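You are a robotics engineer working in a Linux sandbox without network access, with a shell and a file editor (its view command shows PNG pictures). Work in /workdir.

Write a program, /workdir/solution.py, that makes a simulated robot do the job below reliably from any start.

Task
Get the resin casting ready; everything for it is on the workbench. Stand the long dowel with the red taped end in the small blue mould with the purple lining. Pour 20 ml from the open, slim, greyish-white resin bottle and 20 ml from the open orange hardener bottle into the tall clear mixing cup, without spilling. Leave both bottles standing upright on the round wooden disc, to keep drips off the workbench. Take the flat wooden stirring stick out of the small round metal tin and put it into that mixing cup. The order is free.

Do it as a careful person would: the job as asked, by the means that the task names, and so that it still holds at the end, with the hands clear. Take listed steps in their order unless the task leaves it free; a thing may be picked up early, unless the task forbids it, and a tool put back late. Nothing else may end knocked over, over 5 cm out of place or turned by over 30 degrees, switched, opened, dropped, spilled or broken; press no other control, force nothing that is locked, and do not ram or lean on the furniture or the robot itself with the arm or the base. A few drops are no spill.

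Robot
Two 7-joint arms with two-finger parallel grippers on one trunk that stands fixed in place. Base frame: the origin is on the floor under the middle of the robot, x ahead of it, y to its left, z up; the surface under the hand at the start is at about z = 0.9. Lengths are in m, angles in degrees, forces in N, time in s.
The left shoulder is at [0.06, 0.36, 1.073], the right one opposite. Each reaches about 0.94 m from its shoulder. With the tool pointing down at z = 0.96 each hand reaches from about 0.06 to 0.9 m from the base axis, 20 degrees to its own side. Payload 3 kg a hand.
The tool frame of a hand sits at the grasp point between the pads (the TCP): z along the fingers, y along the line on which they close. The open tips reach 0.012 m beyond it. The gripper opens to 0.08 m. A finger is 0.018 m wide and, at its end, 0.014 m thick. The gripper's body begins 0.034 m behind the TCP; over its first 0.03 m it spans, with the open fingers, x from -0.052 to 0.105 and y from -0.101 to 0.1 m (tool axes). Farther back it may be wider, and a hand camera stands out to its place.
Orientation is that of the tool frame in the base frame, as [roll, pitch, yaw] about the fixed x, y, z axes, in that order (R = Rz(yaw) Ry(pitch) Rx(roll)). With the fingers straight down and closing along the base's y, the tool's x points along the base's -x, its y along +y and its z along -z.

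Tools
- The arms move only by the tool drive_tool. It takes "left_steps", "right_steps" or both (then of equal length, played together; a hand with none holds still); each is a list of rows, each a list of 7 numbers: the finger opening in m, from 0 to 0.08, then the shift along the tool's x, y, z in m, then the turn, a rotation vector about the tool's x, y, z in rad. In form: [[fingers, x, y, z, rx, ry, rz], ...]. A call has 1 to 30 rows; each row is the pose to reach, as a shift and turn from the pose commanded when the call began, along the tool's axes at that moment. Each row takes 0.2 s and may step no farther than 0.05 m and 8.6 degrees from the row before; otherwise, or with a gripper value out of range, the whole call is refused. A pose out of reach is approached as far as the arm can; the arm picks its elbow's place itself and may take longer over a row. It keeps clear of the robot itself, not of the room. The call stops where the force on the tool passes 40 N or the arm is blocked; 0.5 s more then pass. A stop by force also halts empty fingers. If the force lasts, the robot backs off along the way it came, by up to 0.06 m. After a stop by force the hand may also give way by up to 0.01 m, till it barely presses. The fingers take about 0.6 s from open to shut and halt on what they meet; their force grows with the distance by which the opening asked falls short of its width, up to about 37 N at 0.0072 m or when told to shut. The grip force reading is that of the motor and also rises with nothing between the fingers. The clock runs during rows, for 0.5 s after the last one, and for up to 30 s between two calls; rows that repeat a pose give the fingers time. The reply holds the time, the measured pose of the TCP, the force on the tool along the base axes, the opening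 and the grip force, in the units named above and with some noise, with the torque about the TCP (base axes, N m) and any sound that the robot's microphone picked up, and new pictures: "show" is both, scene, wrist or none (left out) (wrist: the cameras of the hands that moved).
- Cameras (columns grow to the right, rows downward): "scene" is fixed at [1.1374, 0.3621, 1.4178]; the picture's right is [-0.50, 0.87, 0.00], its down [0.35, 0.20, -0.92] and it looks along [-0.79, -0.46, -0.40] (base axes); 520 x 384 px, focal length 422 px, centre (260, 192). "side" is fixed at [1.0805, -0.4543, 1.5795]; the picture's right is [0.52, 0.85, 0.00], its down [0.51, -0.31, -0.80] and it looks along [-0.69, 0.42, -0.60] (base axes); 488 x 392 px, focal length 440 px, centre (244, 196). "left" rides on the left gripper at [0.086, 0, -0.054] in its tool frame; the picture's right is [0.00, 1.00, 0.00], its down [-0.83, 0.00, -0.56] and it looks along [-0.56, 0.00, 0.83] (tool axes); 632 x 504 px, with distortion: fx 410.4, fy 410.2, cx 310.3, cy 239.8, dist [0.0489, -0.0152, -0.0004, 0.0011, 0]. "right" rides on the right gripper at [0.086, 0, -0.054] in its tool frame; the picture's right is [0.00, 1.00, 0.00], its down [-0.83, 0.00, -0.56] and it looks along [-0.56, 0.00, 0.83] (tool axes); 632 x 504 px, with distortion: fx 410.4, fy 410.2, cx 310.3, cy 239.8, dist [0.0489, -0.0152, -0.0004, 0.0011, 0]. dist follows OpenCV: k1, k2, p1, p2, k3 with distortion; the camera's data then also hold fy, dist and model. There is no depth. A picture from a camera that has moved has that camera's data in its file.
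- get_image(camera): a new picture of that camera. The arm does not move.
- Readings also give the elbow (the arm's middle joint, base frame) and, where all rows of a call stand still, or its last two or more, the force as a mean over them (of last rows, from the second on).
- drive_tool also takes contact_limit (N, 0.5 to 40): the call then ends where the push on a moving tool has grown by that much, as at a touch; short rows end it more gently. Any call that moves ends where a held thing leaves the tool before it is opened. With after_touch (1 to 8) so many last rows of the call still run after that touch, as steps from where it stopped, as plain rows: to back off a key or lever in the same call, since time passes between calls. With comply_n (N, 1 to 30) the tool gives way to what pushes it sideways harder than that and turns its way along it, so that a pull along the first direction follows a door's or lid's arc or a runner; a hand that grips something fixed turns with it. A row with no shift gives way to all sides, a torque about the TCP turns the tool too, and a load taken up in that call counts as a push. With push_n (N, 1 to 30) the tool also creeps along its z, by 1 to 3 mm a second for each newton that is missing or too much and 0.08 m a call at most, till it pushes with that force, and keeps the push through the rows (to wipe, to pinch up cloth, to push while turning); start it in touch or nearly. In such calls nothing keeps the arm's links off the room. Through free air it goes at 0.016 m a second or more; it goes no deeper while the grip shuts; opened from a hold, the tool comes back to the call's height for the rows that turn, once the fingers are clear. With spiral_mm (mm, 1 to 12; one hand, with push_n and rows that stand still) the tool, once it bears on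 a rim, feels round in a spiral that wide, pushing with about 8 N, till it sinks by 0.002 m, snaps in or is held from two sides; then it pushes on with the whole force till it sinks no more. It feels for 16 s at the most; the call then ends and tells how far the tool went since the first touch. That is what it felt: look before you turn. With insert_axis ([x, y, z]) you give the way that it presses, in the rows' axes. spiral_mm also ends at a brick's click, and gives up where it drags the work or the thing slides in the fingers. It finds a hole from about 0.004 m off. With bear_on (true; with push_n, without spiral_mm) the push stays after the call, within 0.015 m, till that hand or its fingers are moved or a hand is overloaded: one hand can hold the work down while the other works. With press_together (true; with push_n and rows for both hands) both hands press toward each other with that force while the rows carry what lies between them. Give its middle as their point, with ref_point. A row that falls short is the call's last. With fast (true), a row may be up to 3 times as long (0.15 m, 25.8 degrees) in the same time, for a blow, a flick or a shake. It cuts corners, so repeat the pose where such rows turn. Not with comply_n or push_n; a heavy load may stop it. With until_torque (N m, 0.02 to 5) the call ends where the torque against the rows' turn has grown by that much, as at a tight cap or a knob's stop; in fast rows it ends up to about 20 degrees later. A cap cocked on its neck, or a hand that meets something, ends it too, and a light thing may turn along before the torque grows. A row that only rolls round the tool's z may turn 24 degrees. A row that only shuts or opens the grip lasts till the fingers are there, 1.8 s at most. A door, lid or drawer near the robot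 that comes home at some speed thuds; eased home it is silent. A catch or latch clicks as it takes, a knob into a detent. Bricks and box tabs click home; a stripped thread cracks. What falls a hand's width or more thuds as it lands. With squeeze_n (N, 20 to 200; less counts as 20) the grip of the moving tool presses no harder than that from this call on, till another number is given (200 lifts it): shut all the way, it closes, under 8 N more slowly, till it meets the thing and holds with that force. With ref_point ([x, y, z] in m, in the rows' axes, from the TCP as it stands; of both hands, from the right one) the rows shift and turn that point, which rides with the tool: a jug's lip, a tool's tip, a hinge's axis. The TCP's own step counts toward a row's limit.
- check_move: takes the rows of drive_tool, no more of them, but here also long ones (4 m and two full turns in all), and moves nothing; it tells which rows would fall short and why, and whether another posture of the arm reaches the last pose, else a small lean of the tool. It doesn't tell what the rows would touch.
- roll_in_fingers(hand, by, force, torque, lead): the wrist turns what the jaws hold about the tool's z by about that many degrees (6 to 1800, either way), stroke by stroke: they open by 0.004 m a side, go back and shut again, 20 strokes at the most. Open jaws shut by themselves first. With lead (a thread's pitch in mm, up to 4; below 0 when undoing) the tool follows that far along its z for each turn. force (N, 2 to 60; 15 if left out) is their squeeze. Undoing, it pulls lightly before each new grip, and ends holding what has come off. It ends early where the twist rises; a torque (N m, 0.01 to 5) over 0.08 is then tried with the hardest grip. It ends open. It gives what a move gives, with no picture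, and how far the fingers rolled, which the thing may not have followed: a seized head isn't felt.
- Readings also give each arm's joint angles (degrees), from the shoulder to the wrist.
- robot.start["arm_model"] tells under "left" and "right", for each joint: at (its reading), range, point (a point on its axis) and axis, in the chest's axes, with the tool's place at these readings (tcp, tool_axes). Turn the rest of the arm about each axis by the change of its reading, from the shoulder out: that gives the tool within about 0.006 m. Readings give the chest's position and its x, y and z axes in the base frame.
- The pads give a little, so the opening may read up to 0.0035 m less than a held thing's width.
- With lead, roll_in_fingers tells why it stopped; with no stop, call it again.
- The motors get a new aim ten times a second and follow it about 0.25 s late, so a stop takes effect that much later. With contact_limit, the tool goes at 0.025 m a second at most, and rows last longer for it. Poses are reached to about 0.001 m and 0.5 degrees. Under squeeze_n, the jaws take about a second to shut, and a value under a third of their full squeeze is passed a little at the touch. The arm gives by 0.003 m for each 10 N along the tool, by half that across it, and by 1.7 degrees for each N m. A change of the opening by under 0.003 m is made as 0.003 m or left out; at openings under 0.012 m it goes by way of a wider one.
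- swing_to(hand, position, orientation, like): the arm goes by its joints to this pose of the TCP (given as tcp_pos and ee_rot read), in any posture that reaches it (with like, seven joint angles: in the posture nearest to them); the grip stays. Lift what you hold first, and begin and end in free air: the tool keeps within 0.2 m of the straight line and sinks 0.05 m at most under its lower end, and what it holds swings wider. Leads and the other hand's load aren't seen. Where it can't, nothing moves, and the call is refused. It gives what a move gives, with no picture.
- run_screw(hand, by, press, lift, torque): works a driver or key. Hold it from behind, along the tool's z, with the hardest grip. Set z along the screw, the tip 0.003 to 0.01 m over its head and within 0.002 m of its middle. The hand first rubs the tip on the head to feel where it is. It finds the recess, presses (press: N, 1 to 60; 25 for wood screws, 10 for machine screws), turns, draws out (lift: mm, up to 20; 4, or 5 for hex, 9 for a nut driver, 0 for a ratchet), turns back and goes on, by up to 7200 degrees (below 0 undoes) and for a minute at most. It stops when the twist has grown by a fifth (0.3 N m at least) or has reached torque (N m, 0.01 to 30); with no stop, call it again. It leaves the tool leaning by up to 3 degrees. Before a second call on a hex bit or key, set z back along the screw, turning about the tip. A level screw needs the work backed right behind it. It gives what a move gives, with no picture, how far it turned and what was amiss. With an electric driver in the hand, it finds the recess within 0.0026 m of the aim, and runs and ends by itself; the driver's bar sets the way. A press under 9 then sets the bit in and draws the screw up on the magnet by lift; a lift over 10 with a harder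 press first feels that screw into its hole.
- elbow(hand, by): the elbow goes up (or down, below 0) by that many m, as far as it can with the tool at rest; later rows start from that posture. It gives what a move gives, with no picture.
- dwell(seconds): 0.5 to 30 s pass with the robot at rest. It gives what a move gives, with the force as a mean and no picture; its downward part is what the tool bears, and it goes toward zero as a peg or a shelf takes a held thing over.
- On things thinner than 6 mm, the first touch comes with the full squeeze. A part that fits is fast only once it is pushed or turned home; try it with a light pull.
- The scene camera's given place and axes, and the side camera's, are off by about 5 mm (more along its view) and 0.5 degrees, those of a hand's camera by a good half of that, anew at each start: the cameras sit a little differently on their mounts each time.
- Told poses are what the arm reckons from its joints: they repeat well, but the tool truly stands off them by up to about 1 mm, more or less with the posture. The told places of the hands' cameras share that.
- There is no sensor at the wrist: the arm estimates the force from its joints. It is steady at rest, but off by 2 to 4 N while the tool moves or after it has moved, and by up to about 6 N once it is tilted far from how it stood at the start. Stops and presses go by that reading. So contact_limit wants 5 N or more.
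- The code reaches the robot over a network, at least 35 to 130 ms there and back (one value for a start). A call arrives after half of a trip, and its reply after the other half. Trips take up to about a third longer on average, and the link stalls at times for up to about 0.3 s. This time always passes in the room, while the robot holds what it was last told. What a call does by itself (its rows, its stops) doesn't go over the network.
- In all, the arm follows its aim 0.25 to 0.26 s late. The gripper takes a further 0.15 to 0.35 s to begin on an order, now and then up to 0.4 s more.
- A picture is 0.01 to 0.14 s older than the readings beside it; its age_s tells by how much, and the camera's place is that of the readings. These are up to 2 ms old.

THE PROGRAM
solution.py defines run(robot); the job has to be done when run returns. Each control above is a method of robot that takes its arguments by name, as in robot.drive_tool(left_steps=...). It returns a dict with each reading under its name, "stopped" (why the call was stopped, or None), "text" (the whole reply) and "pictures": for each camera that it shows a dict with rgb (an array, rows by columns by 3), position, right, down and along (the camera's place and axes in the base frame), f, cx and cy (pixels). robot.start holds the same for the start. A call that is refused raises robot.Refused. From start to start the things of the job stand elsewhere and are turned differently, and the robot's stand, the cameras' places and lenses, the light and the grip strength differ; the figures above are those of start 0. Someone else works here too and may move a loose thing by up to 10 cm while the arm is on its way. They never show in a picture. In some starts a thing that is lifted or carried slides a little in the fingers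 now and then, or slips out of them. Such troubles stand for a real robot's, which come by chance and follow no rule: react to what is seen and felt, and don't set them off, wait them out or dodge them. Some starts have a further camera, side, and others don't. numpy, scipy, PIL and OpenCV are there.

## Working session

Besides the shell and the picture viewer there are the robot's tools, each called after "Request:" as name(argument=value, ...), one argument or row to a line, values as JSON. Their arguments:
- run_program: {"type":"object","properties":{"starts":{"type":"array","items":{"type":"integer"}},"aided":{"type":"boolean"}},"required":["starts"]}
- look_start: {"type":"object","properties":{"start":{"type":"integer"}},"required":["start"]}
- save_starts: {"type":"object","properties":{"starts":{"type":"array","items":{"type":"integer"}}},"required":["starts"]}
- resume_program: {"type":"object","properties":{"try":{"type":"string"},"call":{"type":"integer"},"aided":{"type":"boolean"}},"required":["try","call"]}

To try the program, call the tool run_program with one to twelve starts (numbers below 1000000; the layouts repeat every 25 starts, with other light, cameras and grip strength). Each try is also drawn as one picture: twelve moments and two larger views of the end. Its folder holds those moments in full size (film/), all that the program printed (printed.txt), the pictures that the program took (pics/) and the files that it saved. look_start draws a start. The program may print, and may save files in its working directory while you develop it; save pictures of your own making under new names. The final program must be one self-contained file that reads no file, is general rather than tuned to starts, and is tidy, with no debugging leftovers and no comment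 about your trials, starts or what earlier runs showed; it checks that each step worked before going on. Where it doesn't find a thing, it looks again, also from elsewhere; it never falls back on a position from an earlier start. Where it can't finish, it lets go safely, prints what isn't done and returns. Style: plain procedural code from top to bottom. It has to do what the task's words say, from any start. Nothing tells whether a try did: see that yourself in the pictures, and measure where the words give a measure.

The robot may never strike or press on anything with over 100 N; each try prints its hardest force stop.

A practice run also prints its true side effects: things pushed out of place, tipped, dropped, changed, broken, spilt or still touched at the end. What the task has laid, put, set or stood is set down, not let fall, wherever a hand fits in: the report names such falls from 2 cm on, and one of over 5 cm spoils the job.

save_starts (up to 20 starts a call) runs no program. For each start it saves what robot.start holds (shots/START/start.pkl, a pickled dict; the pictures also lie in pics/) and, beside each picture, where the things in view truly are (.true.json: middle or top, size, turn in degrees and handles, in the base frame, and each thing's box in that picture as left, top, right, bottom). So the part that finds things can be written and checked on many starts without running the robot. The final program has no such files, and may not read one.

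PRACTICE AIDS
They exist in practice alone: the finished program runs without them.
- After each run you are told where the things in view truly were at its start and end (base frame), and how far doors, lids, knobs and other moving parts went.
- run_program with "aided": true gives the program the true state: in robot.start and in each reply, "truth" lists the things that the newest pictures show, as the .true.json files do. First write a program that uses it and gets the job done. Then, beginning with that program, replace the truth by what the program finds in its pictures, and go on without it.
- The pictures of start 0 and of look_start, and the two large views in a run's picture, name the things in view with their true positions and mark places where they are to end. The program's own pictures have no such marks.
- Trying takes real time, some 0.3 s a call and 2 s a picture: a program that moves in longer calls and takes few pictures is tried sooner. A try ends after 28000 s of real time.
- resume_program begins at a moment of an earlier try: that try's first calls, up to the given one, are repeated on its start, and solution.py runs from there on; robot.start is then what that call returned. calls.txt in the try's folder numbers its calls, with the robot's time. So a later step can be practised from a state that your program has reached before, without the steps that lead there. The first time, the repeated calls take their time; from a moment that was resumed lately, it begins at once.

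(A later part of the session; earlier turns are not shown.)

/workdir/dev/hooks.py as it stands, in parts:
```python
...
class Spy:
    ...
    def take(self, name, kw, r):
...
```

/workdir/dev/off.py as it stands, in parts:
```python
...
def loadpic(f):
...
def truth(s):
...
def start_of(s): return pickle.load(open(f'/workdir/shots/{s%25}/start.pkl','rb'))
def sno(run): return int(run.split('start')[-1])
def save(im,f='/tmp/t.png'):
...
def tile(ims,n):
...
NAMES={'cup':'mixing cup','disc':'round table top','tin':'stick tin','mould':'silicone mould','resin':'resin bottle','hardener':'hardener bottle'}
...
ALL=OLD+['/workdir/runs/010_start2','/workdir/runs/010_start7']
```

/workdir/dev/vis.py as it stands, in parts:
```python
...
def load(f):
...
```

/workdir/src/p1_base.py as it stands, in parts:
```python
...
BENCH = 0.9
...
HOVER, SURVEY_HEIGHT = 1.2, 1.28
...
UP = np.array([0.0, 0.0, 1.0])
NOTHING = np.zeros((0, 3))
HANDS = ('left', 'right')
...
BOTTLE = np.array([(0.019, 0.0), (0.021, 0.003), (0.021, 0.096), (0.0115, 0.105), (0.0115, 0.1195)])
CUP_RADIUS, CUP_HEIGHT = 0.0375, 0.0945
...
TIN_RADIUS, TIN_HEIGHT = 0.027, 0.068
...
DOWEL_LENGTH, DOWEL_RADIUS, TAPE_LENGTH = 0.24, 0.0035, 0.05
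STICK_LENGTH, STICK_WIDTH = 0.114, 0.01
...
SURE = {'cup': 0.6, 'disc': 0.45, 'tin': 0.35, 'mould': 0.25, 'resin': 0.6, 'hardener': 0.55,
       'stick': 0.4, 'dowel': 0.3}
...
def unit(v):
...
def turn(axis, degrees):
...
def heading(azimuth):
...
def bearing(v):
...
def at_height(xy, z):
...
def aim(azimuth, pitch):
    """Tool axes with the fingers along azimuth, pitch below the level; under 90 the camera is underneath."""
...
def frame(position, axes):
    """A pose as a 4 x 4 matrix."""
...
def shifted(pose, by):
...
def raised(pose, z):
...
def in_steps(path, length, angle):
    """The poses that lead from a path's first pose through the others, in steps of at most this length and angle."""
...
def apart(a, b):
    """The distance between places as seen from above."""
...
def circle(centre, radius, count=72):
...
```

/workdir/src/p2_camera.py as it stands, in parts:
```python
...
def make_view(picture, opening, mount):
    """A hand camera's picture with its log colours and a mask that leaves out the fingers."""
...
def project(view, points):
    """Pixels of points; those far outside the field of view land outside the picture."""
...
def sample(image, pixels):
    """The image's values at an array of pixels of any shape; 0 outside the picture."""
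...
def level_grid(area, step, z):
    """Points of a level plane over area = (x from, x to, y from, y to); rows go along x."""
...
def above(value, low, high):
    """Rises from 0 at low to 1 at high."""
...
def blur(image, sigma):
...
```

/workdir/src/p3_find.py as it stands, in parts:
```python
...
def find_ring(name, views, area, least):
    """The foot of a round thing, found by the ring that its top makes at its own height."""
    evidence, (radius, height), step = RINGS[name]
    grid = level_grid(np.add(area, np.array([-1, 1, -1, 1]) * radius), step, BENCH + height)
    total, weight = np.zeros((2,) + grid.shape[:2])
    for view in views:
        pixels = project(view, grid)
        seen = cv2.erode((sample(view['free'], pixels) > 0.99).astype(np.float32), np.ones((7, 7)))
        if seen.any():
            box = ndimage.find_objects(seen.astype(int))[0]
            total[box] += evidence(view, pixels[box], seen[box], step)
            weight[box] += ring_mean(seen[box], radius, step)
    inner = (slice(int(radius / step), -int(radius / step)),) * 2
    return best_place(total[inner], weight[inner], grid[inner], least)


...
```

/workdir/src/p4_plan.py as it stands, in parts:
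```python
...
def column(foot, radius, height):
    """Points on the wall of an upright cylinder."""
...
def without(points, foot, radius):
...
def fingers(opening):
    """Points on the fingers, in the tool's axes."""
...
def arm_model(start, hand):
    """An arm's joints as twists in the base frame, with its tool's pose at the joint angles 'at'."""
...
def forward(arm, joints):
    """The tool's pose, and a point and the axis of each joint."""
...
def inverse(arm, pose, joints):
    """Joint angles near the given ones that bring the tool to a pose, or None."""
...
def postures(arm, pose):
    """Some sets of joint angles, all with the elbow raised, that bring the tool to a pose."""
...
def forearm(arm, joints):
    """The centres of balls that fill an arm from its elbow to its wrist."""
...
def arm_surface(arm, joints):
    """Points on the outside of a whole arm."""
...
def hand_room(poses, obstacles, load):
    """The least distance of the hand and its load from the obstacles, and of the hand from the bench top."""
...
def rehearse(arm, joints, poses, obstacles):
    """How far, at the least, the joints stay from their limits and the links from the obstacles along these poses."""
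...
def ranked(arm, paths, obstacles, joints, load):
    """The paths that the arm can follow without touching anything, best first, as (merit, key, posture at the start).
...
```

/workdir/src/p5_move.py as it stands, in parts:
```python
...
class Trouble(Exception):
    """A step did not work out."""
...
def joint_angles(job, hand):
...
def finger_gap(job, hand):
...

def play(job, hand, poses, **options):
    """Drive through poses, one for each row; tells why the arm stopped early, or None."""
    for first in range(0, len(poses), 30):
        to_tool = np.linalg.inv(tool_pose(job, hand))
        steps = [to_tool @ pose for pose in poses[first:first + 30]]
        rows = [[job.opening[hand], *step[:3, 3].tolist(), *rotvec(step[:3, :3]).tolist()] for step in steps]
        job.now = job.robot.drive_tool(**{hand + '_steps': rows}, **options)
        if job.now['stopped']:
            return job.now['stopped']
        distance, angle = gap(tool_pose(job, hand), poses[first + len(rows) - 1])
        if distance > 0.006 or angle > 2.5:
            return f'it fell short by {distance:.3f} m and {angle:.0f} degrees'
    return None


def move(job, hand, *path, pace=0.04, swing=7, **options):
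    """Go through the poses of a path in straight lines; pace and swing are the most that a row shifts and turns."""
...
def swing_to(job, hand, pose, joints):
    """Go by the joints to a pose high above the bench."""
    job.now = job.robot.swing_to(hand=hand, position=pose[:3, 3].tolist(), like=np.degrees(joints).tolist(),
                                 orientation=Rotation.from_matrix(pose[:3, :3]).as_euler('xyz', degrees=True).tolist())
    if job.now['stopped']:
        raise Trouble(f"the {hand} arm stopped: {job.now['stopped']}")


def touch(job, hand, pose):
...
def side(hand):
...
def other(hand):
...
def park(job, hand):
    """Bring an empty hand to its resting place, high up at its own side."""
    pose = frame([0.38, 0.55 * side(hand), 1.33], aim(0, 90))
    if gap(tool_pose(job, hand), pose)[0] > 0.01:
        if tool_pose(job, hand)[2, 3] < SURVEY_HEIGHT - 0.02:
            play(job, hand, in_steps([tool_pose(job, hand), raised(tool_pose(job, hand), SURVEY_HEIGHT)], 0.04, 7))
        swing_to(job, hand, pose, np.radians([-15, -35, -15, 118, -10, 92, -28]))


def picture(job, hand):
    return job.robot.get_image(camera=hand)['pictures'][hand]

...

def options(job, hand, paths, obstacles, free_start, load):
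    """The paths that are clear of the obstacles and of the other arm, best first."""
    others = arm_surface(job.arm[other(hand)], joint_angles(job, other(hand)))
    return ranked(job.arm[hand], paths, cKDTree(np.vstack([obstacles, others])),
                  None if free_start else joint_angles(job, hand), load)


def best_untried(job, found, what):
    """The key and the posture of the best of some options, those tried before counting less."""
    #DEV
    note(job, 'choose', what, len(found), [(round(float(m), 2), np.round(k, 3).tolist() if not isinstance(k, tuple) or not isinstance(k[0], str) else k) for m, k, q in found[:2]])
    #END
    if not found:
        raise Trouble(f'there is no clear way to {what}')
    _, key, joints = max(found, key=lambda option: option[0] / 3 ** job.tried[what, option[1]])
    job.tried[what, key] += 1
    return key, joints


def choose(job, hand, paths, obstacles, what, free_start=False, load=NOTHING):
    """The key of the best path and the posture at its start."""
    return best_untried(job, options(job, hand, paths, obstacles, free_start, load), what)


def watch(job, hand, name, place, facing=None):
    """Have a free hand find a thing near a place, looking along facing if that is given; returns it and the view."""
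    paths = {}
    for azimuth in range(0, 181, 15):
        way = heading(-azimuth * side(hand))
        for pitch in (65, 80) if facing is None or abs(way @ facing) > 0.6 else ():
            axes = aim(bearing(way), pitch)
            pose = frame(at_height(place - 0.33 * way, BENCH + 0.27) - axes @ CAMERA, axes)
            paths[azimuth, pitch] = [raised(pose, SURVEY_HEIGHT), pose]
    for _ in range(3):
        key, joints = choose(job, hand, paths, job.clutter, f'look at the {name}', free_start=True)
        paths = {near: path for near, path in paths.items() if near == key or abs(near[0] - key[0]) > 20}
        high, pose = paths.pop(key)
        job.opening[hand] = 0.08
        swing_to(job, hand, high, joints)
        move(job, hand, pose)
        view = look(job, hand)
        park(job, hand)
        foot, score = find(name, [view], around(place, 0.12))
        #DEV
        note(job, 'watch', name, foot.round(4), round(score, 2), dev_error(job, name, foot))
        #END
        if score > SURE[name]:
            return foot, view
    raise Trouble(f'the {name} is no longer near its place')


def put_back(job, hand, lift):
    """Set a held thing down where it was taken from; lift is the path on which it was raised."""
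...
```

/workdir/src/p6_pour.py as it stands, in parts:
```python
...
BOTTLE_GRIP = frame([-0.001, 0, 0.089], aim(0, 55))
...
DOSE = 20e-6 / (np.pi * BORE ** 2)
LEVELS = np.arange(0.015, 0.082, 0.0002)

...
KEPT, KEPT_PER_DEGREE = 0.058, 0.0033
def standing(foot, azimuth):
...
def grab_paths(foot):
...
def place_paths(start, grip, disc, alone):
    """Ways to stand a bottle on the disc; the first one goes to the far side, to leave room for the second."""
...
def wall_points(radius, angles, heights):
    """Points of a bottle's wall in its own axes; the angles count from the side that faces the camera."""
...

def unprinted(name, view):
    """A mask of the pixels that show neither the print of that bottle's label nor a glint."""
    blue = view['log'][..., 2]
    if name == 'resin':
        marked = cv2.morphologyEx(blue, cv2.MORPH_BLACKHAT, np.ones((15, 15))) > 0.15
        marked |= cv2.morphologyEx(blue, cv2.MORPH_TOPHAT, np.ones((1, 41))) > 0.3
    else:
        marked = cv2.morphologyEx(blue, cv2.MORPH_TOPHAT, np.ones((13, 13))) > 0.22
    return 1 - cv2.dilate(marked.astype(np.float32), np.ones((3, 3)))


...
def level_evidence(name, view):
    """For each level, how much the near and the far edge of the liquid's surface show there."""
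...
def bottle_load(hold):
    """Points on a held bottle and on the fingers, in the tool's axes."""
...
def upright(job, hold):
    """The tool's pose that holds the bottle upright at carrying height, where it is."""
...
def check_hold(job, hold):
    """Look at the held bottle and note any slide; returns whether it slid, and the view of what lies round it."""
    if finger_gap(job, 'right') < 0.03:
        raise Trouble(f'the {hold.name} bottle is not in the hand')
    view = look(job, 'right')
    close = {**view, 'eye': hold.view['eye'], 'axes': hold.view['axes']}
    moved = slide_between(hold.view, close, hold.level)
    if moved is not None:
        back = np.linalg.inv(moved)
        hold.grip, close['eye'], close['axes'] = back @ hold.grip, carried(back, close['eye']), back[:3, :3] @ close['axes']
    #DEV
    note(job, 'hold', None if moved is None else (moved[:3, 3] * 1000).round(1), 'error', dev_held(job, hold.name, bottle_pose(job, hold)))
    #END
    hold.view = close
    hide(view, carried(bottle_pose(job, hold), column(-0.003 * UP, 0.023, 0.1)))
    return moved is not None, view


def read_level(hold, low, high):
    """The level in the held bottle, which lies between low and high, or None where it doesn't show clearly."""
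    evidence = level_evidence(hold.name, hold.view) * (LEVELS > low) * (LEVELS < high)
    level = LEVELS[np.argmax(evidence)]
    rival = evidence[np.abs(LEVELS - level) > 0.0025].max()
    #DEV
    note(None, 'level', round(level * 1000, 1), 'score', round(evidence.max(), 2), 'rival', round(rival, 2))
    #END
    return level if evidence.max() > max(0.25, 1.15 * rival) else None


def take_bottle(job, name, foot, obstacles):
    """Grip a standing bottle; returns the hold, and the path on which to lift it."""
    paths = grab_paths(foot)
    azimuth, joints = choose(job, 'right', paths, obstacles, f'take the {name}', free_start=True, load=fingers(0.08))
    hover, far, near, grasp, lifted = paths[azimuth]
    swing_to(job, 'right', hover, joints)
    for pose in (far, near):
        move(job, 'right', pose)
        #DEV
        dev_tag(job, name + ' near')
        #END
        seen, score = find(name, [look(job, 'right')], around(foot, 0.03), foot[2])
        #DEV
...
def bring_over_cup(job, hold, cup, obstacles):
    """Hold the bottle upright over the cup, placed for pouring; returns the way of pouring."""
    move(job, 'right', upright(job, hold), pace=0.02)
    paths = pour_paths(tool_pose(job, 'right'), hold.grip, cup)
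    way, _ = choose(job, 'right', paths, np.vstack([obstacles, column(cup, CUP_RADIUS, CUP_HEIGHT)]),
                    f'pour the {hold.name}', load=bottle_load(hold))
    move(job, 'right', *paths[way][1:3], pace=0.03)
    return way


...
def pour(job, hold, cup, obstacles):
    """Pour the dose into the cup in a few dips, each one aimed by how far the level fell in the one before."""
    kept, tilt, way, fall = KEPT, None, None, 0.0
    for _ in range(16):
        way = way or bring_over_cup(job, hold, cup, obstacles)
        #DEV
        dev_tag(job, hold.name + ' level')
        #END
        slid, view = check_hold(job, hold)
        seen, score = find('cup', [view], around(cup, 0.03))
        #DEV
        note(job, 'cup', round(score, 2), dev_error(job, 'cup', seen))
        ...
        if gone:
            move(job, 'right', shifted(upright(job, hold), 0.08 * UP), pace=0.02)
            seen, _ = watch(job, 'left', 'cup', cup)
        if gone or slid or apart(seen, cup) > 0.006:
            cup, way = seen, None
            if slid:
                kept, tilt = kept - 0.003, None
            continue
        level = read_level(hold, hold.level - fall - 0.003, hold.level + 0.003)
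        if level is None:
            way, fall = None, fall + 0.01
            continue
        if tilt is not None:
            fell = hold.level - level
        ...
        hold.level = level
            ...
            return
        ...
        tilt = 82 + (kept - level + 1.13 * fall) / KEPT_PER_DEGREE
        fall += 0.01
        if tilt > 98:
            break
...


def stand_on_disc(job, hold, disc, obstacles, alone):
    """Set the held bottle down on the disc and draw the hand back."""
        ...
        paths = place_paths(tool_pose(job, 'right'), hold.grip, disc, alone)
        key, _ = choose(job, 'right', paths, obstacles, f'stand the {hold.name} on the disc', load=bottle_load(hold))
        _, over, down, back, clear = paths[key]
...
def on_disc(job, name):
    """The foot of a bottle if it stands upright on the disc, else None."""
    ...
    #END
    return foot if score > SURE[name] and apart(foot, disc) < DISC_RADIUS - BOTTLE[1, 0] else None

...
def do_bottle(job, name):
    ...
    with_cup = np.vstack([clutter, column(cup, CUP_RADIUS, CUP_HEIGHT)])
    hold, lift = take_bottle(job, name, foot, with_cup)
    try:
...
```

View /tmp/t.png

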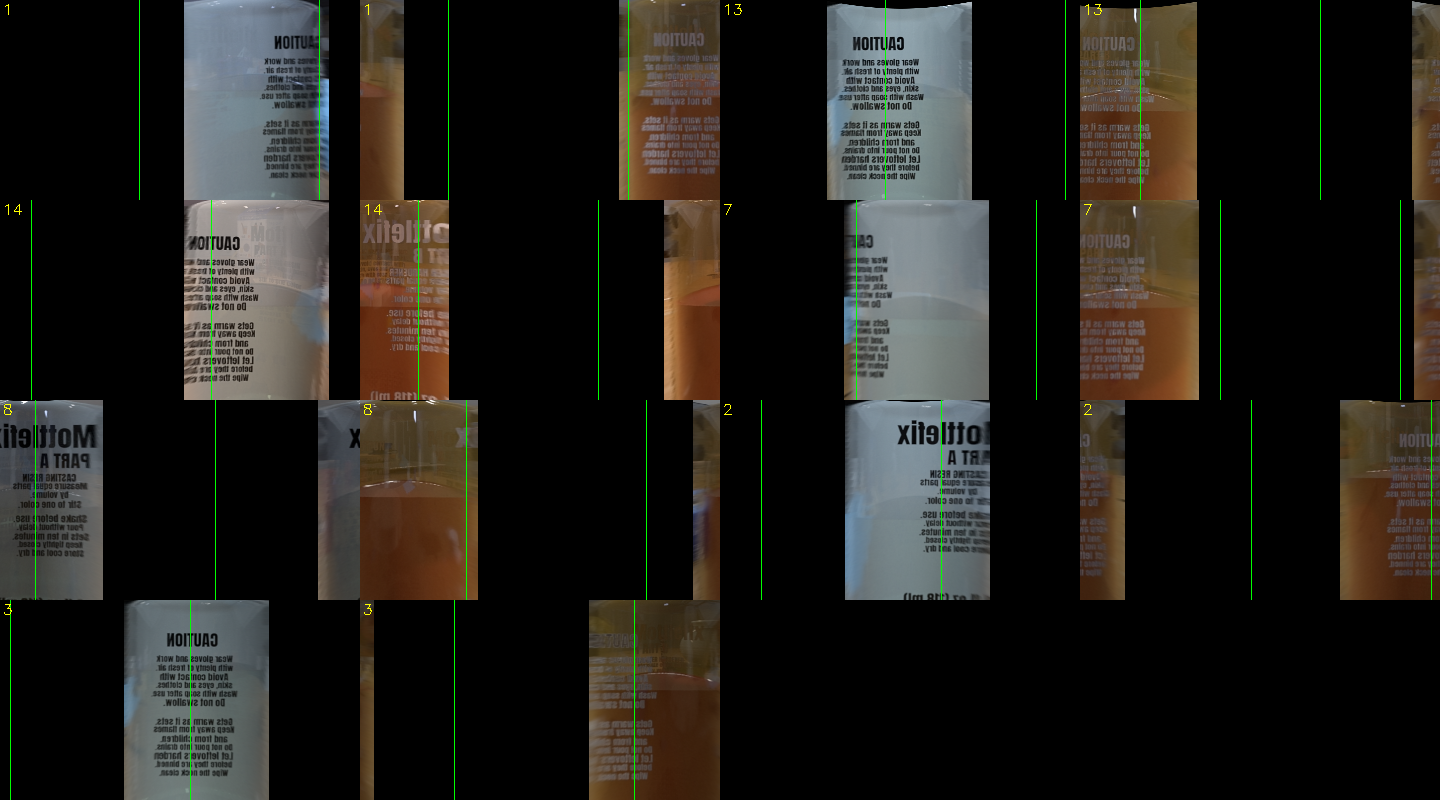

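```bash
cd /workdir; cp -r src src_old1; python3 - <<'E'
import re
def sub(f,a,b,n=1):
    s=open(f).read(); assert s.count(a)>=1,(f,a); open(f,'w').write(s.replace(a,b) if n==0 else s.replace(a,b,n))
f='src/p3_find.py'
sub(f,"        if seen.any():\n            box = ndimage.find_objects(seen.astype(int))[0]\n","        if min(seen.any(0).sum(), seen.any(1).sum()) > 5:\n            box = ndimage.find_objects(seen.astype(int))[0]\n")
f='src/p5_move.py'
sub(f,'''    job.now = job.robot.swing_to(hand=hand, position=pose[:3, 3].tolist(), like=np.degrees(joints).tolist(),
                                 orientation=Rotation.from_matrix(pose[:3, :3]).as_euler('xyz', degrees=True).tolist())
''','''    try:
        job.now = job.robot.swing_to(hand=hand, position=pose[:3, 3].tolist(), like=np.degrees(joints).tolist(),
                                     orientation=Rotation.from_matrix(pose[:3, :3]).as_euler('xyz', degrees=True).tolist())
    except job.robot.Refused as refusal:
        raise Trouble(f'the {hand} arm did not swing: {refusal}') from refusal
''')
sub(f,'''        swing_to(job, hand, pose, np.radians([-15, -35, -15, 118, -10, 92, -28]))
''','''        try:
            swing_to(job, hand, pose, np.radians([-15, -35, -15, 118, -10, 92, -28]))
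        except Trouble:
            move(job, hand, pose)
''')
sub(f,'''def options(job, hand, paths, obstacles, free_start, load):
    """The paths that are clear of the obstacles and of the other arm, best first."""
    others = arm_surface(job.arm[other(hand)], joint_angles(job, other(hand)))
    return ranked(job.arm[hand], paths, cKDTree(np.vstack([obstacles, others])),
                  None if free_start else joint_angles(job, hand), load)
''','''def options(job, hand, paths, obstacles, load, joints=None):
    """The paths that are clear of the obstacles and of the other arm, best first."""
    others = arm_surface(job.arm[other(hand)], joint_angles(job, other(hand)))
    return ranked(job.arm[hand], paths, cKDTree(np.vstack([obstacles, others])), joints, load)
''')
sub(f,'''def choose(job, hand, paths, obstacles, what, free_start=False, load=NOTHING):
    """The key of the best path and the posture at its start."""
    return best_untried(job, options(job, hand, paths, obstacles, free_start, load), what)
''','''def choose(job, hand, paths, obstacles, load, what):
    """The key of the best path that starts from the arm's present posture."""
    return best_untried(job, options(job, hand, paths, obstacles, load, joint_angles(job, hand)), what)[0]
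''')
sub(f,"key, joints = choose(job, hand, paths, job.clutter, f'look at the {name}', free_start=True)","key, joints = best_untried(job, options(job, hand, paths, job.clutter, NOTHING), f'look at the {name}')")
f='src/p6_pour.py'
sub(f,"LEVELS = np.arange(0.015, 0.082, 0.0002)","LEVELS = np.arange(0.02, 0.082, 0.0002)")
sub(f,'''def unprinted(name, view):''','''def print_azimuth(views, foot):
    """The azimuth toward which one of the two printed panels of a standing bottle faces; the other is opposite."""
    wall = wall_points(BOTTLE[1, 0], np.arange(0, 360, 5), np.arange(0.036, 0.086, 0.002))
    out, total = unit(wall[0] * [1, 1, 0]), 0
    for view in views:
        pixels, blue = project(view, foot + wall), view['log'][..., 2]
        seen = (out @ unit((view['eye'] - foot) * [1, 1, 0]) > 0.55) & (sample(view['free'], pixels).min(0) > 0.99)
        if seen.sum() > 4:
            rough = np.median(sample(blur(np.abs(blue - blur(blue, 2)), 1), pixels), 0)[seen]
            total += (rough - rough.mean()) @ (out[seen] @ [1, 1j, 0]) ** 2
    return np.degrees(np.angle(total)) / 2


def unprinted(name, view):''')
sub(f,'''def read_level(hold, low, high):
    """The level in the held bottle, which lies between low and high, or None where it doesn't show clearly."""
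    evidence = level_evidence(hold.name, hold.view) * (LEVELS > low) * (LEVELS < high)
''','''def read_level(hold, goal):
    """The level in the held bottle, or None where it doesn't show clearly; a goal narrows down where it may be."""
    low, high = (2.2 * DOSE, 1) if goal is None else (goal - 0.5 * DOSE, goal + 1.2 * DOSE)
    evidence = level_evidence(hold.name, hold.view) * (LEVELS > low) * (LEVELS < high)
''')
sub(f,"return level if evidence.max() > max(0.25, 1.15 * rival) else None","return level if evidence.max() > max(0.4, 1.6 * rival) else None")
sub(f,'''    """Grip a standing bottle; returns the hold, and the path on which to lift it."""
    paths = grab_paths(foot)
    azimuth, joints = choose(job, 'right', paths, obstacles, f'take the {name}', free_start=True, load=fingers(0.08))
''','''    """Grip a standing bottle, with its print turned aside if that can be; returns the hold and the path of the lift."""
    paths, printed = grab_paths(foot), print_azimuth(job.views, foot)
    found = [(merit * (1.15 - above(abs(heading(azimuth) @ heading(printed)), 0.35, 0.95)), azimuth, joints)
             for merit, azimuth, joints in options(job, 'right', paths, obstacles, fingers(0.08))]
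    azimuth, joints = best_untried(job, found, f'take the {name}')
    #DEV
    note(job, 'print', round(printed), 'grab', azimuth, 'off', round(abs((azimuth - printed + 90) % 180 - 90)))
    #END
''')
sub(f,'''    way, _ = choose(job, 'right', paths, np.vstack([obstacles, column(cup, CUP_RADIUS, CUP_HEIGHT)]),
                    f'pour the {hold.name}', load=bottle_load(hold))
''','''    obstacles = np.vstack([obstacles, column(cup, CUP_RADIUS, CUP_HEIGHT)])
    way = choose(job, 'right', paths, obstacles, bottle_load(hold), f'pour the {hold.name}')
''')
sub(f,"key, _ = choose(job, 'right', paths, obstacles, f'stand the {hold.name} on the disc', load=bottle_load(hold))","key = choose(job, 'right', paths, obstacles, bottle_load(hold), f'stand the {hold.name} on the disc')")
sub(f,"    kept, tilt, way, fall = KEPT, None, None, 0.0\n","    kept, tilt, way, unclear = KEPT, None, None, 0\n")
sub(f,'''        level = read_level(hold, hold.level - fall - 0.003, hold.level + 0.003)
        if level is None:
            way, fall = None, fall + 0.01
            continue
''','''        level = read_level(hold, job.goal.get(hold.name))
        if level is None:
            way, unclear = None, unclear + 1
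            if unclear > 2:
                break
            continue
''')
sub(f,"        fall += 0.01\n","")
sub(f,"return foot if score > SURE[name] and apart","return foot if score > 0.6 * SURE[name] and apart")
s=open(f).read(); i=s.index("    hold, lift = take_bottle(job, name, foot, with_cup)")
s=s[:i]+'''    alone = all(on_disc(job, neighbour) is None for neighbour in ('resin', 'hardener') if neighbour != name)
    hold, lift = take_bottle(job, name, foot, with_cup)
    try:
        move(job, 'right', lift[1], pace=0.02)
        try:
            if name not in job.poured:
                pour(job, hold, cup, clutter)
        finally:
            if holds(job, 'right'):
                stand_on_disc(job, hold, disc, with_cup, alone)
    finally:
        if holds(job, 'right'):
            move(job, 'right', upright(job, hold), pace=0.02)
            put_back(job, 'right', [pose @ np.linalg.inv(BOTTLE_GRIP) @ hold.grip for pose in lift])
'''
open(f,'w').write(s)
sub('src/p5_move.py','''def play(job''','''def holds(job, hand):
    """Whether the fingers are shut on something."""
    return job.opening[hand] == 0 and finger_gap(job, hand) > 0.0006


def play(job''')
sub(f,"    if finger_gap(job, 'right') < 0.03:\n","    if not holds(job, 'right'):\n")
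E
cat > src/p7_rods.py <<'E'

# ---------------------------------------------------------------- the stick and the dowel

def leaning(foot, azimuth, lean):
    """A rod's pose: its z runs up the rod, which leans toward azimuth, and its x points out of its upper side."""
    return frame(foot, turn(UP, azimuth) @ turn([0, 1, 0], lean) @ turn(UP, 180))


def rod_pose(foot, way):
    return leaning(foot, bearing(way), np.degrees(np.arccos(unit(way)[2])))


def along(pose, distance):
    return shifted(pose, distance * pose[:3, 2])


def rod_points(pose, length):
    return np.linspace(pose[:3, 3], along(pose, length)[:3, 3], int(length / 0.008))


def rod_load(grip, length):
    """Points on a held rod and on the fingers, in the tool's axes."""
    return np.vstack([rod_points(np.linalg.inv(grip), length), fingers(0.02)])


def plan_rod(job, name, rod, length, grips, place_paths, obstacles):
    """The hand, grip, path and posture for taking a rod; grips that also serve to put it in its place come first."""
    paths = {key: [raised(along(rod @ grip, -0.07), HOVER), along(rod @ grip, -0.07), rod @ grip, raised(rod @ grip, HOVER)]
             for key, grip in grips.items()}
    takes = sorted([(merit, (hand, key), joints) for hand in HANDS
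                    for merit, key, joints in options(job, hand, paths, obstacles, fingers(0.03))], key=lambda take: -take[0])
    direct = []
    for merit, (hand, key), joints in takes:
        places = options(job, hand, place_paths(paths[key][-1], grips[key]), obstacles, rod_load(grips[key], length), joints)
        direct += [(min(merit, places[0][0]), (hand, key), joints)] if places else []
        if sum(option[0] > 0.8 * merit for option in direct) > 3:
            break
    (hand, key), joints = best_untried(job, direct or takes, f'take the {name}')
    return hand, grips[key], paths[key], joints


def stick_grips():
    """The tool's poses in the stick's axes that take its upper end by the flat faces."""
    return {(swing, flip): frame([0, 0, STICK_LENGTH - 0.006], turn([1, 0, 0], swing) @ turn(UP, 90 + flip) @ aim(0, 90))
            for swing in (-40, -20, 0, 20, 40) for flip in (0, 180)}


def stick_place_paths(start, grip, cup):
    """Ways to lower the stick upright into the middle of the cup."""
    paths = {}
    for spin in range(0, 360, 15):
        down = standing(cup + 0.004 * UP, spin) @ grip
        over, away = shifted(down, (CUP_HEIGHT + 0.03) * UP), along(down, -0.05)
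        paths[spin] = [start, raised(over, HOVER - 0.03), over, down, away, raised(away, HOVER)]
    return paths


def dowel_grips():
    """The tool's poses in the axes of the lying dowel, with the finger tips just above the bench top."""
    grips = {}
    for spot, tilt, flip in [(spot, tilt, flip) for spot in range(20, 231, 15) for tilt in (-15, 0, 15) for flip in (0, 180)]:
        axes = turn([0, 1, 0], tilt - 90) @ turn(UP, flip)
        tips = 0.009 * abs(np.sin(np.radians(tilt))) + 0.001 - DOWEL_RADIUS
        grips[spot, tilt, flip] = frame(np.array([tips, 0, spot / 1000]) - 0.012 * axes[:, 2], axes)
    return grips


TIP_ASIDE, DOWEL_LEAN, TIP_HEIGHT = 0.012, 37, 0.0205


def dowel_place_paths(start, grip, mould):
    """The taped end goes down into the mould and over to its wall, while the shaft is leant onto the opposite rim."""
    paths = {}
    for azimuth in range(-180, 180, 15):
        poses = [leaning(mould - aside * heading(azimuth) + TIP_HEIGHT * UP, azimuth, lean)
                 for aside, lean in np.linspace((0.006, 20), (TIP_ASIDE, DOWEL_LEAN), 4)]
        over, away = along(poses[0], 0.06) @ grip, along(poses[-1] @ grip, -0.06)
        paths[azimuth] = [start, shifted(over, 0.05 * UP), over, *[pose @ grip for pose in poses], away, shifted(away, 0.12 * UP)]
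    return paths


def stick_done(job): pass
def do_stick(job): pass
def dowel_done(job): pass
def do_dowel(job): pass
E
cat >> dev/off.py <<'E'
def fake_job(s):
    st=start_of(s); job=SimpleNamespace(now=dict(st),arm={h:arm_model(st,h) for h in HANDS},tried=Counter())
    for h in HANDS:
        q=inverse(job.arm[h],frame([0.38,0.55*side(h),1.33],aim(0,90)),np.radians([-15,-35,-15,118,-10,92,-28])); job.now[h+'_joint angles']=np.degrees(q)
    return job
def true_rod(o,L):
    way=np.cos(np.radians(o['tilt']))*heading(o['yaw'])+np.sin(np.radians(o['tilt']))*UP
    return np.array(o['centre'])-0.5*L*way,way
E
cat > /tmp/a.py <<'E'
exec(open('/workdir/dev/off.py').read())
def note(job,*a): print('   ',*a)
for s in map(int,sys.argv[1:]):
    T=truth(s); job=fake_job(s); C=pickle.load(open(f'/workdir/dev/clutter_{s}.pkl','rb'))
    P={n:at_height(T[NAMES[n]]['centre'],BENCH) for n in('cup','tin','mould')}
    print('layout',s,'cup',P['cup'][:2])
    t=time.time()
    ob=np.vstack([without(C,P['tin'],0.06),column(P['tin'],TIN_RADIUS,TIN_HEIGHT),column(P['cup'],CUP_RADIUS,CUP_HEIGHT)])
    r=plan_rod(job,'stick',rod_pose(*true_rod(T['stirring stick'],STICK_LENGTH)),STICK_LENGTH,stick_grips(),lambda a,g:stick_place_paths(a,g,P['cup']),ob)
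    t1=time.time()
    f,w=true_rod(T['taped dowel'],DOWEL_LENGTH); d=rod_pose(f+w*DOWEL_LENGTH,-w)
    ob=np.vstack([without(C,P['mould'],0.05),column(P['cup'],CUP_RADIUS,CUP_HEIGHT+0.015)])
    r=plan_rod(job,'dowel',d,DOWEL_LENGTH,dowel_grips(),lambda a,g:dowel_place_paths(a,g,P['mould']),ob)
    print('    time',round(t1-t),round(time.time()-t1))
E
python3 - <<'E'
import re
f='/workdir/src/p5_move.py'; s=open(f).read()
a=s.index("    note(job, 'choose'"); b=s.index('\n',a)
s=s[:a]+"    note(job, 'choose', what, len(found), [(round(float(m), 2), k) for m, k, q in sorted(found, key=lambda o: -o[0] / 3 ** job.tried[what, o[1]])[:1]])"+s[b:]
open(f,'w').write(s)
E
export OMP_NUM_THREADS=1; (python3 /tmp/a.py 1 2 3 4 5 6 7 > /tmp/o1 2>&1 &  python3 /tmp/a.py 8 9 10 11 13 14 > /tmp/o2 2>&1; wait); cat /tmp/o1 /tmp/o2
```

```text
layout 1 cup [ 0.609 -0.012]
    choose take the stick 7 [(0.37, ('left', (0, 0)))]
    choose take the dowel 4 [(0.19, ('left', (215, 15, 0)))]
    time 6 12
layout 2 cup [ 0.59  -0.132]
    choose take the stick 6 [(0.37, ('left', (-20, 180)))]
    choose take the dowel 0 []
Traceback (most recent call last):
  File "/tmp/a.py", line 13, in <module>
    r=plan_rod(job,'dowel',d,DOWEL_LENGTH,dowel_grips(),lambda a,g:dowel_place_paths(a,g,P['mould']),ob)
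  File "/workdir/src/p7_rods.py", line 38, in plan_rod
    (hand, key), joints = best_untried(job, direct or takes, f'take the {name}')
                          ~~~~~~~~~~~~^^^^^^^^^^^^^^^^^^^^^^^^^^^^^^^^^^^^^^^^^^
  File "/workdir/src/p5_move.py", line 167, in best_untried
    raise Trouble(f'there is no clear way to {what}')
Trouble: there is no clear way to take the dowel
layout 8 cup [ 0.615 -0.093]
    choose take the stick 8 [(0.37, ('left', (-20, 180)))]
    choose take the dowel 4 [(0.26, ('right', (140, -15, 180)))]
    time 7 7
layout 9 cup [ 0.74  -0.106]
    choose take the stick 4 [(0.18, ('left', (-40, 180)))]
    choose take the dowel 4 [(0.56, ('left', (230, -15, 0)))]
    time 13 6
layout 10 cup [ 0.513 -0.078]
    choose take the stick 7 [(0.39, ('left', (-20, 0)))]
    choose take the dowel 0 []
Traceback (most recent call last):
  File "/tmp/a.py", line 13, in <module>
    r=plan_rod(job,'dowel',d,DOWEL_LENGTH,dowel_grips(),lambda a,g:dowel_place_paths(a,g,P['mould']),ob)
  File "/workdir/src/p7_rods.py", line 38, in plan_rod
    (hand, key), joints = best_untried(job, direct or takes, f'take the {name}')
                          ~~~~~~~~~~~~^^^^^^^^^^^^^^^^^^^^^^^^^^^^^^^^^^^^^^^^^^
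  File "/workdir/src/p5_move.py", line 167, in best_untried
    raise Trouble(f'there is no clear way to {what}')
Trouble: there is no clear way to take the dowel
```

```bash
cd /workdir; cat > /tmp/b.py <<'E'
exec(open('/workdir/dev/off.py').read())
ims=[]
for run in ALL:
    s=sno(run); T=truth(s); C=pickle.load(open(f'/workdir/dev/clutter_{s}.pkl','rb'))
    area=(0.15,0.9,-0.1,0.65); st=0.002
    g=level_grid(area,st,BENCH)
    fs=sorted(f for f in glob.glob(run+f'/pics/*_left.png') if '000_' not in f)[:8]
    V=[make_view(loadpic(f),0.08,np.zeros(6)) for f in fs]
    A=np.array([np.where(sample(v['free'],project(v,g))[...,None]>0.99,sample(v['rgb'],project(v,g)),np.nan) for v in V])
    im=np.ascontiguousarray(np.nan_to_num(np.nanmedian(A,0)).astype(np.uint8))
    px=lambda p:(int((p[1]-area[2])/st),int((p[0]-area[0])/st))
    for p in C[np.argsort(C[:,2])]:
        h=(p[2]-BENCH)/0.16; cv2.circle(im,px(p),1,tuple(int(c) for c in cv2.applyColorMap(np.uint8([[255*(1-h)]]),cv2.COLORMAP_JET)[0,0]),-1)
    f,w=true_rod(T['taped dowel'],DOWEL_LENGTH); cv2.line(im,px(f),px(f+w*.24),(255,255,255),2); cv2.line(im,px(f+w*.19),px(f+w*.24),(255,0,0),3)
    im=np.ascontiguousarray(im[::-1,::-1]); cv2.putText(im,str(s),(2,18),0,0.7,(255,255,0),2); ims.append(im)
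save(tile(ims[:12],4))
E
python3 /tmp/b.py 2>/dev/null
```

```text
(no output)
```

View /tmp/t.png

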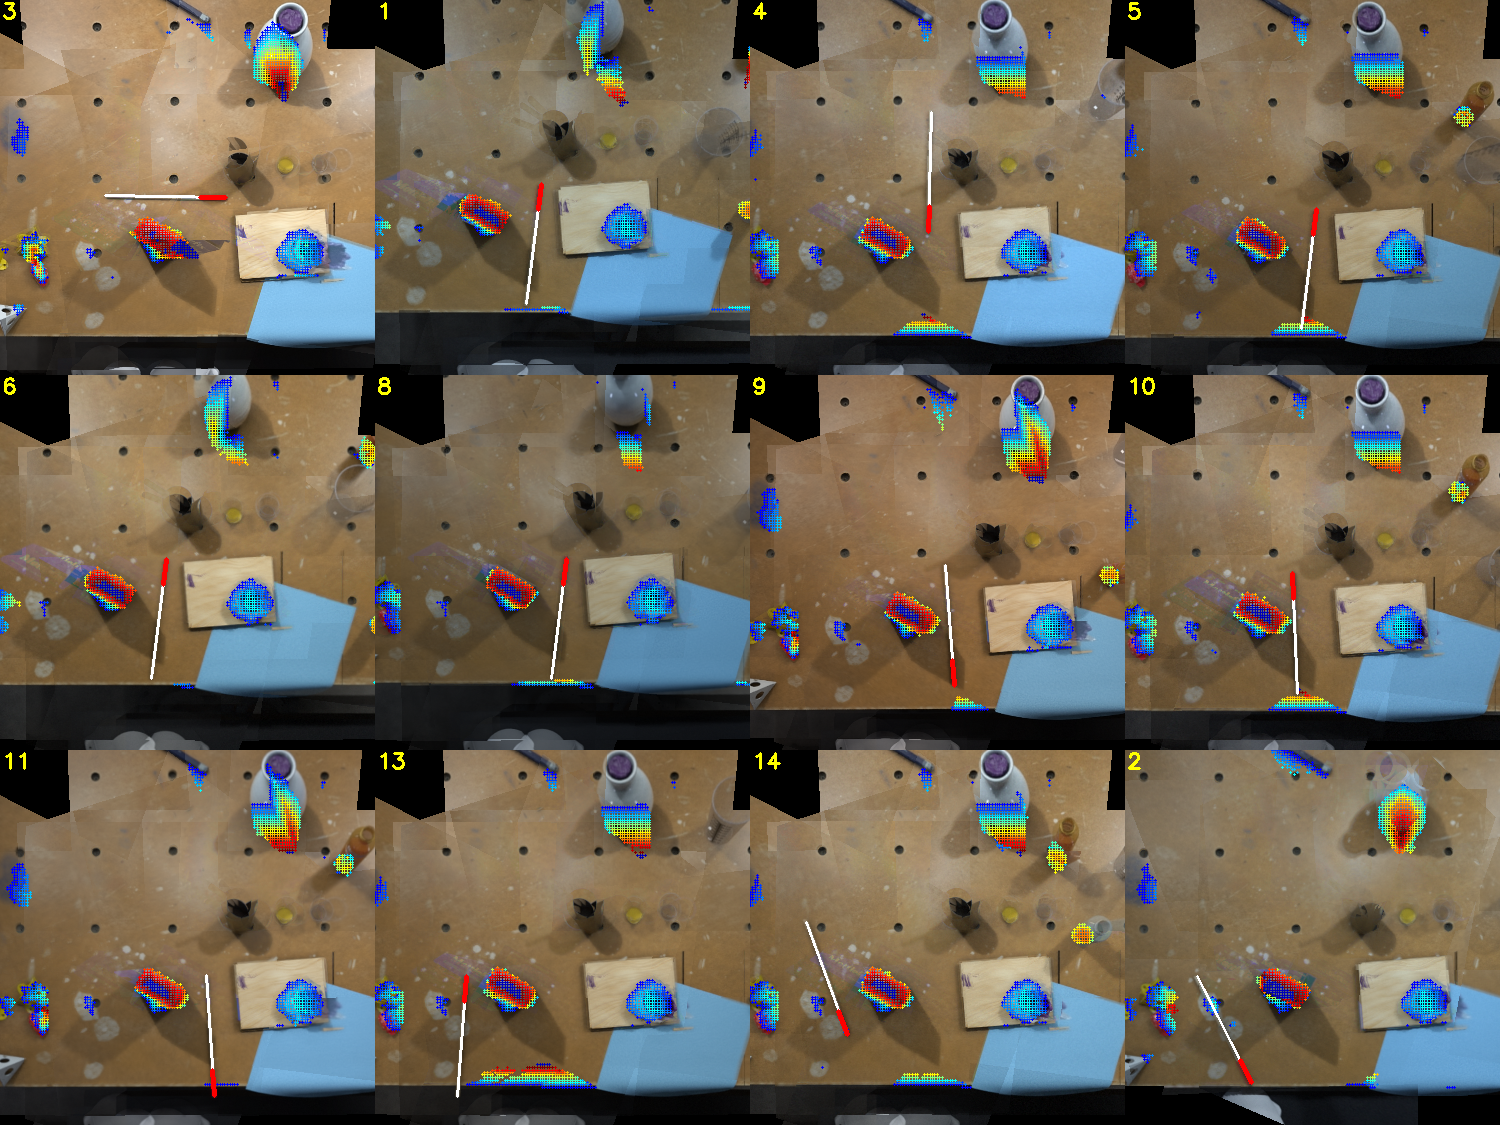

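```bash
cd /workdir; cat > /tmp/a.py <<'E'
exec(open('/workdir/dev/off.py').read())
for s in map(int,sys.argv[1:]):
    T=truth(s); job=fake_job(s); C=pickle.load(open(f'/workdir/dev/clutter_{s}.pkl','rb'))
    P={n:at_height(T[NAMES[n]]['centre'],BENCH) for n in('cup','tin','mould')}
    f,w=true_rod(T['taped dowel'],DOWEL_LENGTH); d=rod_pose(f+w*DOWEL_LENGTH,-w)
    edge=C[:,0].min(); C=C[(C[:,0]>P['mould'][0]-0.085)]
    C=C[(C[:,2]>0.945)|(apart(C,P['mould'])<0.1)]
    ob=np.vstack([C,column(P['tin'],TIN_RADIUS,TIN_HEIGHT)])
    print('layout',s,'tip',d[:3,3].round(2),'way',d[:3,2].round(1))
    trees={h:cKDTree(np.vstack([ob,arm_surface(job.arm[other(h)],joint_angles(job,other(h)))])) for h in HANDS}
    for tilt in(-28,-15,0,15,28):
        line=''
        for flip in(0,180):
            for spot in range(20,231,30):
                axes = turn([0, 1, 0], tilt - 90) @ turn(UP, flip)
                tips = 0.009 * abs(np.sin(np.radians(tilt))) + 0.001 - DOWEL_RADIUS
                g=d@frame(np.array([tips, 0, spot / 1000]) - 0.012 * axes[:, 2], axes)
                path=[raised(along(g,-0.07),HOVER),along(g,-0.07),g]; poses=in_steps(path,0.03,12)
                room=hand_room(poses,cKDTree(ob),fingers(0.03))
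                if room<0.006: line+='   .    '; continue
                o=f'{room*1000:2.0f}'
                for h in HANDS:
                    r=[rehearse(job.arm[h],q,poses,trees[h]) for q in postures(job.arm[h],path[0])]
                    r=[x[0] for x in r if x[1]>0.006]
                    o+=f'{h[0]}{min(max(r),99):<2.0f}' if r else '   '
                line+=o
            line+=' | '
        print(f'{tilt:4d}',line)
E
export OMP_NUM_THREADS=1; (python3 /tmp/a.py 1 2 3 5 13 > /tmp/o1 2>&1 &  python3 /tmp/a.py 9 10 11 14 4 > /tmp/o2 2>&1; wait); cat /tmp/o1 /tmp/o2; python3 -c "
exec(open('/workdir/dev/off.py').read())
print(np.degrees(fake_job(0).arm['left'].limits))"
```

```text
layout 1 tip [0.53 0.32 0.9 ] way [-1.   0.1  0. ]
 -28    .       .       .       .       .       .       .       .     |    .       .       .       .    22   r1922   r1922      22       | 
 -15    .       .       .       .    14l2    26      26      26       |    .       .       .       .    14l2    33      36      36       | 
   0    .       .       .       .       .     9l6    31l2    40       |    .       .       .       .       .     9l4    31l2    40       | 
  15  8l40      .       .       .       .       .     7l9    26l5     |    .       .       .       .       .       .     7l8    26l4     | 
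  28    .       .       .       .       .       .       .       .     |    .       .       .       .       .       .       .       .     | 
layout 2 tip [0.23 0.4  0.9 ] way [0.9 0.5 0. ]
 -28    .       .       .       .       .       .       .       .     | 15l5       .       .       .       .       .       .       .     | 
 -15 13         .       .       .       .       .       .       .     | 36      21l2     7l6       .       .       .       .       .     | 
   0 33         .       .       .       .       .       .       .     | 40      40      18         .       .       .       .       .     | 
  15 36      34      20      11         .       .       .       .     | 26      26      26      11         .       .       .       .     | 
  28 22      22      22      17         .       .       .       .     |    .       .       .       .       .       .       .       .     | 
layout 3 tip [0.5 0.2 0.9] way [0. 1. 0.]
 -28    .       .       .       .       .       .       .       .     |    .       .       .       .       .       .    13l34   22l36    | 
 -15    .       .       .       .       .       .       .    20l32    |    .       .       .       .       .       .       .    20l32    | 
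   0    .       .       .       .       .       .       .       .     |    .       .       .       .       .       .       .       .     | 
  15    .     6l34r2    .       .       .       .       .       .     |    .     6l6 r39   .       .       .       .       .       .     | 
  28    .       .       .       .       .       .       .       .     |    .       .       .       .       .       .       .       .     | 
layout 5 tip [0.48 0.27 0.9 ] way [-1.   0.1  0. ]
 -28    .       .       .       .       .       .       .       .     |    .       .       .       .    22   r4722   r4522   r4522       | 
 -15    .       .       .       .    14   r3026   r2626   r1626   r5  |    .       .       .       .    14   r4131   r4336   r4236   r42 | 
   0    .       .       .       .       .     9   r3531   r3640   r32 |    .       .       .       .       .     9   r3526   r3837   r39 | 
  15  8l32      .       .       .       .       .       .    25   r33 |    .       .       .       .       .       .       .    25   r33 | 
  28    .       .       .       .       .       .       .       .     |    .       .       .       .       .       .       .       .     | 
layout 13 tip [0.45 0.47 0.9 ] way [-1.   0.1  0. ]
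 -28    .       .       .       .       .       .       .       .     |    .       .    20      21      22      22      22      22       | 
 -15    .       .    11l2    21      26      26      26      26       |    .       .    11l2    21      28      36      36      36       | 
   0    .       .       .    12l5    23l2    40      40      40       |    .       .       .    12l6    17l2    31      40      40       | 
  15    .       .       .       .     8l9    31l5    36l2    36       |    .       .       .       .     8l10   19l6    26l2    26       | 
  28    .       .       .       .       .       .    22l8    22l4     |    .       .       .       .       .       .       .       .     | 
layout 9 tip [0.28 0.24 0.9 ] way [1.  0.1 0. ]
 -28    .       .       .       .       .       .       .       .     |    .       .       .       .       .       .       .       .     | 
 -15    .       .       .       .       .       .       .       .     |    .       .       .       .       .       .       .       .     | 
   0    .       .       .       .       .       .       .       .     | 15l2 r50   .       .       .       .       .       .       .     | 
  15  8   r62   .       .       .       .       .       .       .     | 26   r3523   r39   .       .       .       .       .       .     | 
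  28 22   r63   .       .       .       .       .       .       .     |    .       .       .       .       .       .       .       .     | 
layout 10 tip [0.5  0.31 0.9 ] way [-1. -0.  0.]
 -28    .       .       .       .       .       .       .       .     |    .       .       .       .       .       .    20   r4722   r48 | 
 -15    .       .       .       .       .    14   r3226   r3426   r15 |    .       .       .       .       .       .       .    19   r42 | 
   0    .       .       .       .       .       .     8   r2832   r33 |    .       .       .       .       .       .       .       .     | 
  15    .       .       .       .       .       .       .       .     |    .       .       .       .       .       .       .       .     | 
  28    .       .       .       .       .       .       .       .     |    .       .       .       .       .       .       .       .     | 
layout 11 tip [0.21 0.22 0.9 ] way [1.  0.1 0. ]
 -28    .       .       .       .       .       .       .       .     | 15l9 r47   .       .       .       .       .       .       .     | 
 -15 26   r5520l3 r51   .       .       .       .       .       .     | 36l2 r5528l6 r50   .       .       .       .       .       .     | 
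   0 40   r6031   r6119   r5810l2 r54   .       .       .       .     | 40   r4840   r5234l2 r5510l6 r53   .       .       .       .     | 
  15 36   r5836   r6028   r6218   r6415   r61   .       .       .     | 26   r2626   r3826   r3626   r3815l2 r44   .       .       .     | 
  28 22   r5722   r5822   r6022   r6122   r63 8   r64   .       .     |    .       .       .       .       .       .       .       .     | 
layout 14 tip [0.33 0.45 0.9 ] way [0.9 0.3 0. ]
 -28    .       .       .       .       .       .       .       .     |    .       .       .       .    13l45   22l52   22l54   22l44    | 
 -15    .       .       .       .       .    25l28   26l29   26l32    |    .       .       .       .       .    25l41   36l47   36l54    | 
   0    .       .       .       .       .    14      38l20   40l27    |    .       .       .       .       .    14      34l34   40l40    | 
  15    .       .       .       .       .       .    11      32       |    .       .       .       .       .       .    11      26       | 
  28    .       .       .       .       .       .       .       .     |    .       .       .       .       .       .       .       .     | 
layout 4 tip [0.44 0.29 0.9 ] way [ 1. -0.  0.]
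 -28    .       .       .       .       .       .       .       .     |    .       .       .       .       .    16l31   22      10       | 
 -15    .       .       .       .       .       .    26l45   21l35    |    .       .       .       .       .       .    26l46   21l35    | 
   0    .       .       .       .       .       .    20l37   40l41    |    .       .       .       .       .       .    20l54   22l61    | 
  15    .       .       .       .       .       .       .    31l36    |    .       .       .       .       .       .       .    21l46    | 
  28    .       .       .       .       .       .       .    11       |    .       .       .       .       .       .       .       .     | 
[[-164.  -99. -164.    6. -164.  -33. -209.]
 [ 164.   99.  164.  174.  164.  179.  119.]]
```

```bash
cd /workdir; cat > /tmp/a.py <<'E'
exec(open('/workdir/dev/off.py').read())
rng=np.random.default_rng(0)
job=fake_job(1); arm=job.arm['left']
print(arm.points[:,:3].round(3),arm.axes[:,:3].round(2),arm.tool[:3,3])
for (x,y,pitch,az) in[(0.30,0.33,90,0),(0.30,0.33,90,180),(0.25,0.33,90,0),(0.25,0.33,90,180),(0.28,0.48,90,0),(0.28,0.48,90,180),(0.26,0.42,105,27),(0.26,0.42,75,207)]:
    g=frame([x,y,0.913],aim(az,pitch)); R=[]
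    for k in range(300):
        q=inverse(arm,g,rng.uniform(*arm.limits))
        if q is None: continue
        sl=np.degrees(np.minimum(q-arm.limits[0],arm.limits[1]-q)); el=forward(arm,q)[1][3]
        R.append((sl.min(),sl.argmin(),np.degrees(q).round(),el.round(2),np.min(np.array(forearm(arm,q))[:,2]).round(2)))
    R.sort(key=lambda r:-r[0]); print((x,y,pitch,az),len(R))
    for lo in(0.97,1.05,1.15):
        r=[r for r in R if r[4]>lo][:1]
        if r: print('    ',lo,round(r[0][0]),*r[0][1:])
E
python3 /tmp/a.py
```

```text
[[0.06  0.36  1.073]
 [0.06  0.36  1.073]
 [0.095 0.355 1.387]
 [0.175 0.339 1.378]
 [0.552 0.263 1.461]
 [0.552 0.263 1.461]
 [0.638 0.245 1.354]] [[ 0.    0.   -1.  ]
 [ 0.13  0.99  0.  ]
 [-0.11  0.01 -0.99]
 [ 0.2   0.98 -0.01]
 [-0.98  0.2  -0.  ]
 [ 0.2   0.98  0.  ]
 [-0.    0.    1.  ]] [0.638  0.245  1.2537]
(0.3, 0.33, 90, 0) 0
(0.3, 0.33, 90, 180) 0
(0.25, 0.33, 90, 0) 0
(0.25, 0.33, 90, 180) 0
(0.28, 0.48, 90, 0) 0
(0.28, 0.48, 90, 180) 0
(0.26, 0.42, 105, 27) 73
     0.97 3 1 [-79. -96.  77. 171.  67. 109. -45.] [0.08 0.03 1.06] 1.04
     1.05 3 3 [-78. -94.  76. 171.  67. 107. -45.] [0.07 0.03 1.07] 1.06
(0.26, 0.42, 75, 207) 53
     0.97 3 3 [-139.   96.  102.  171.  -66.  105. -118.] [-0.13  0.63  1.06] 1.04
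     1.05 2 3 [-140.   93.  103.  172.  -65.  103. -119.] [-0.13  0.62  1.07] 1.06
```

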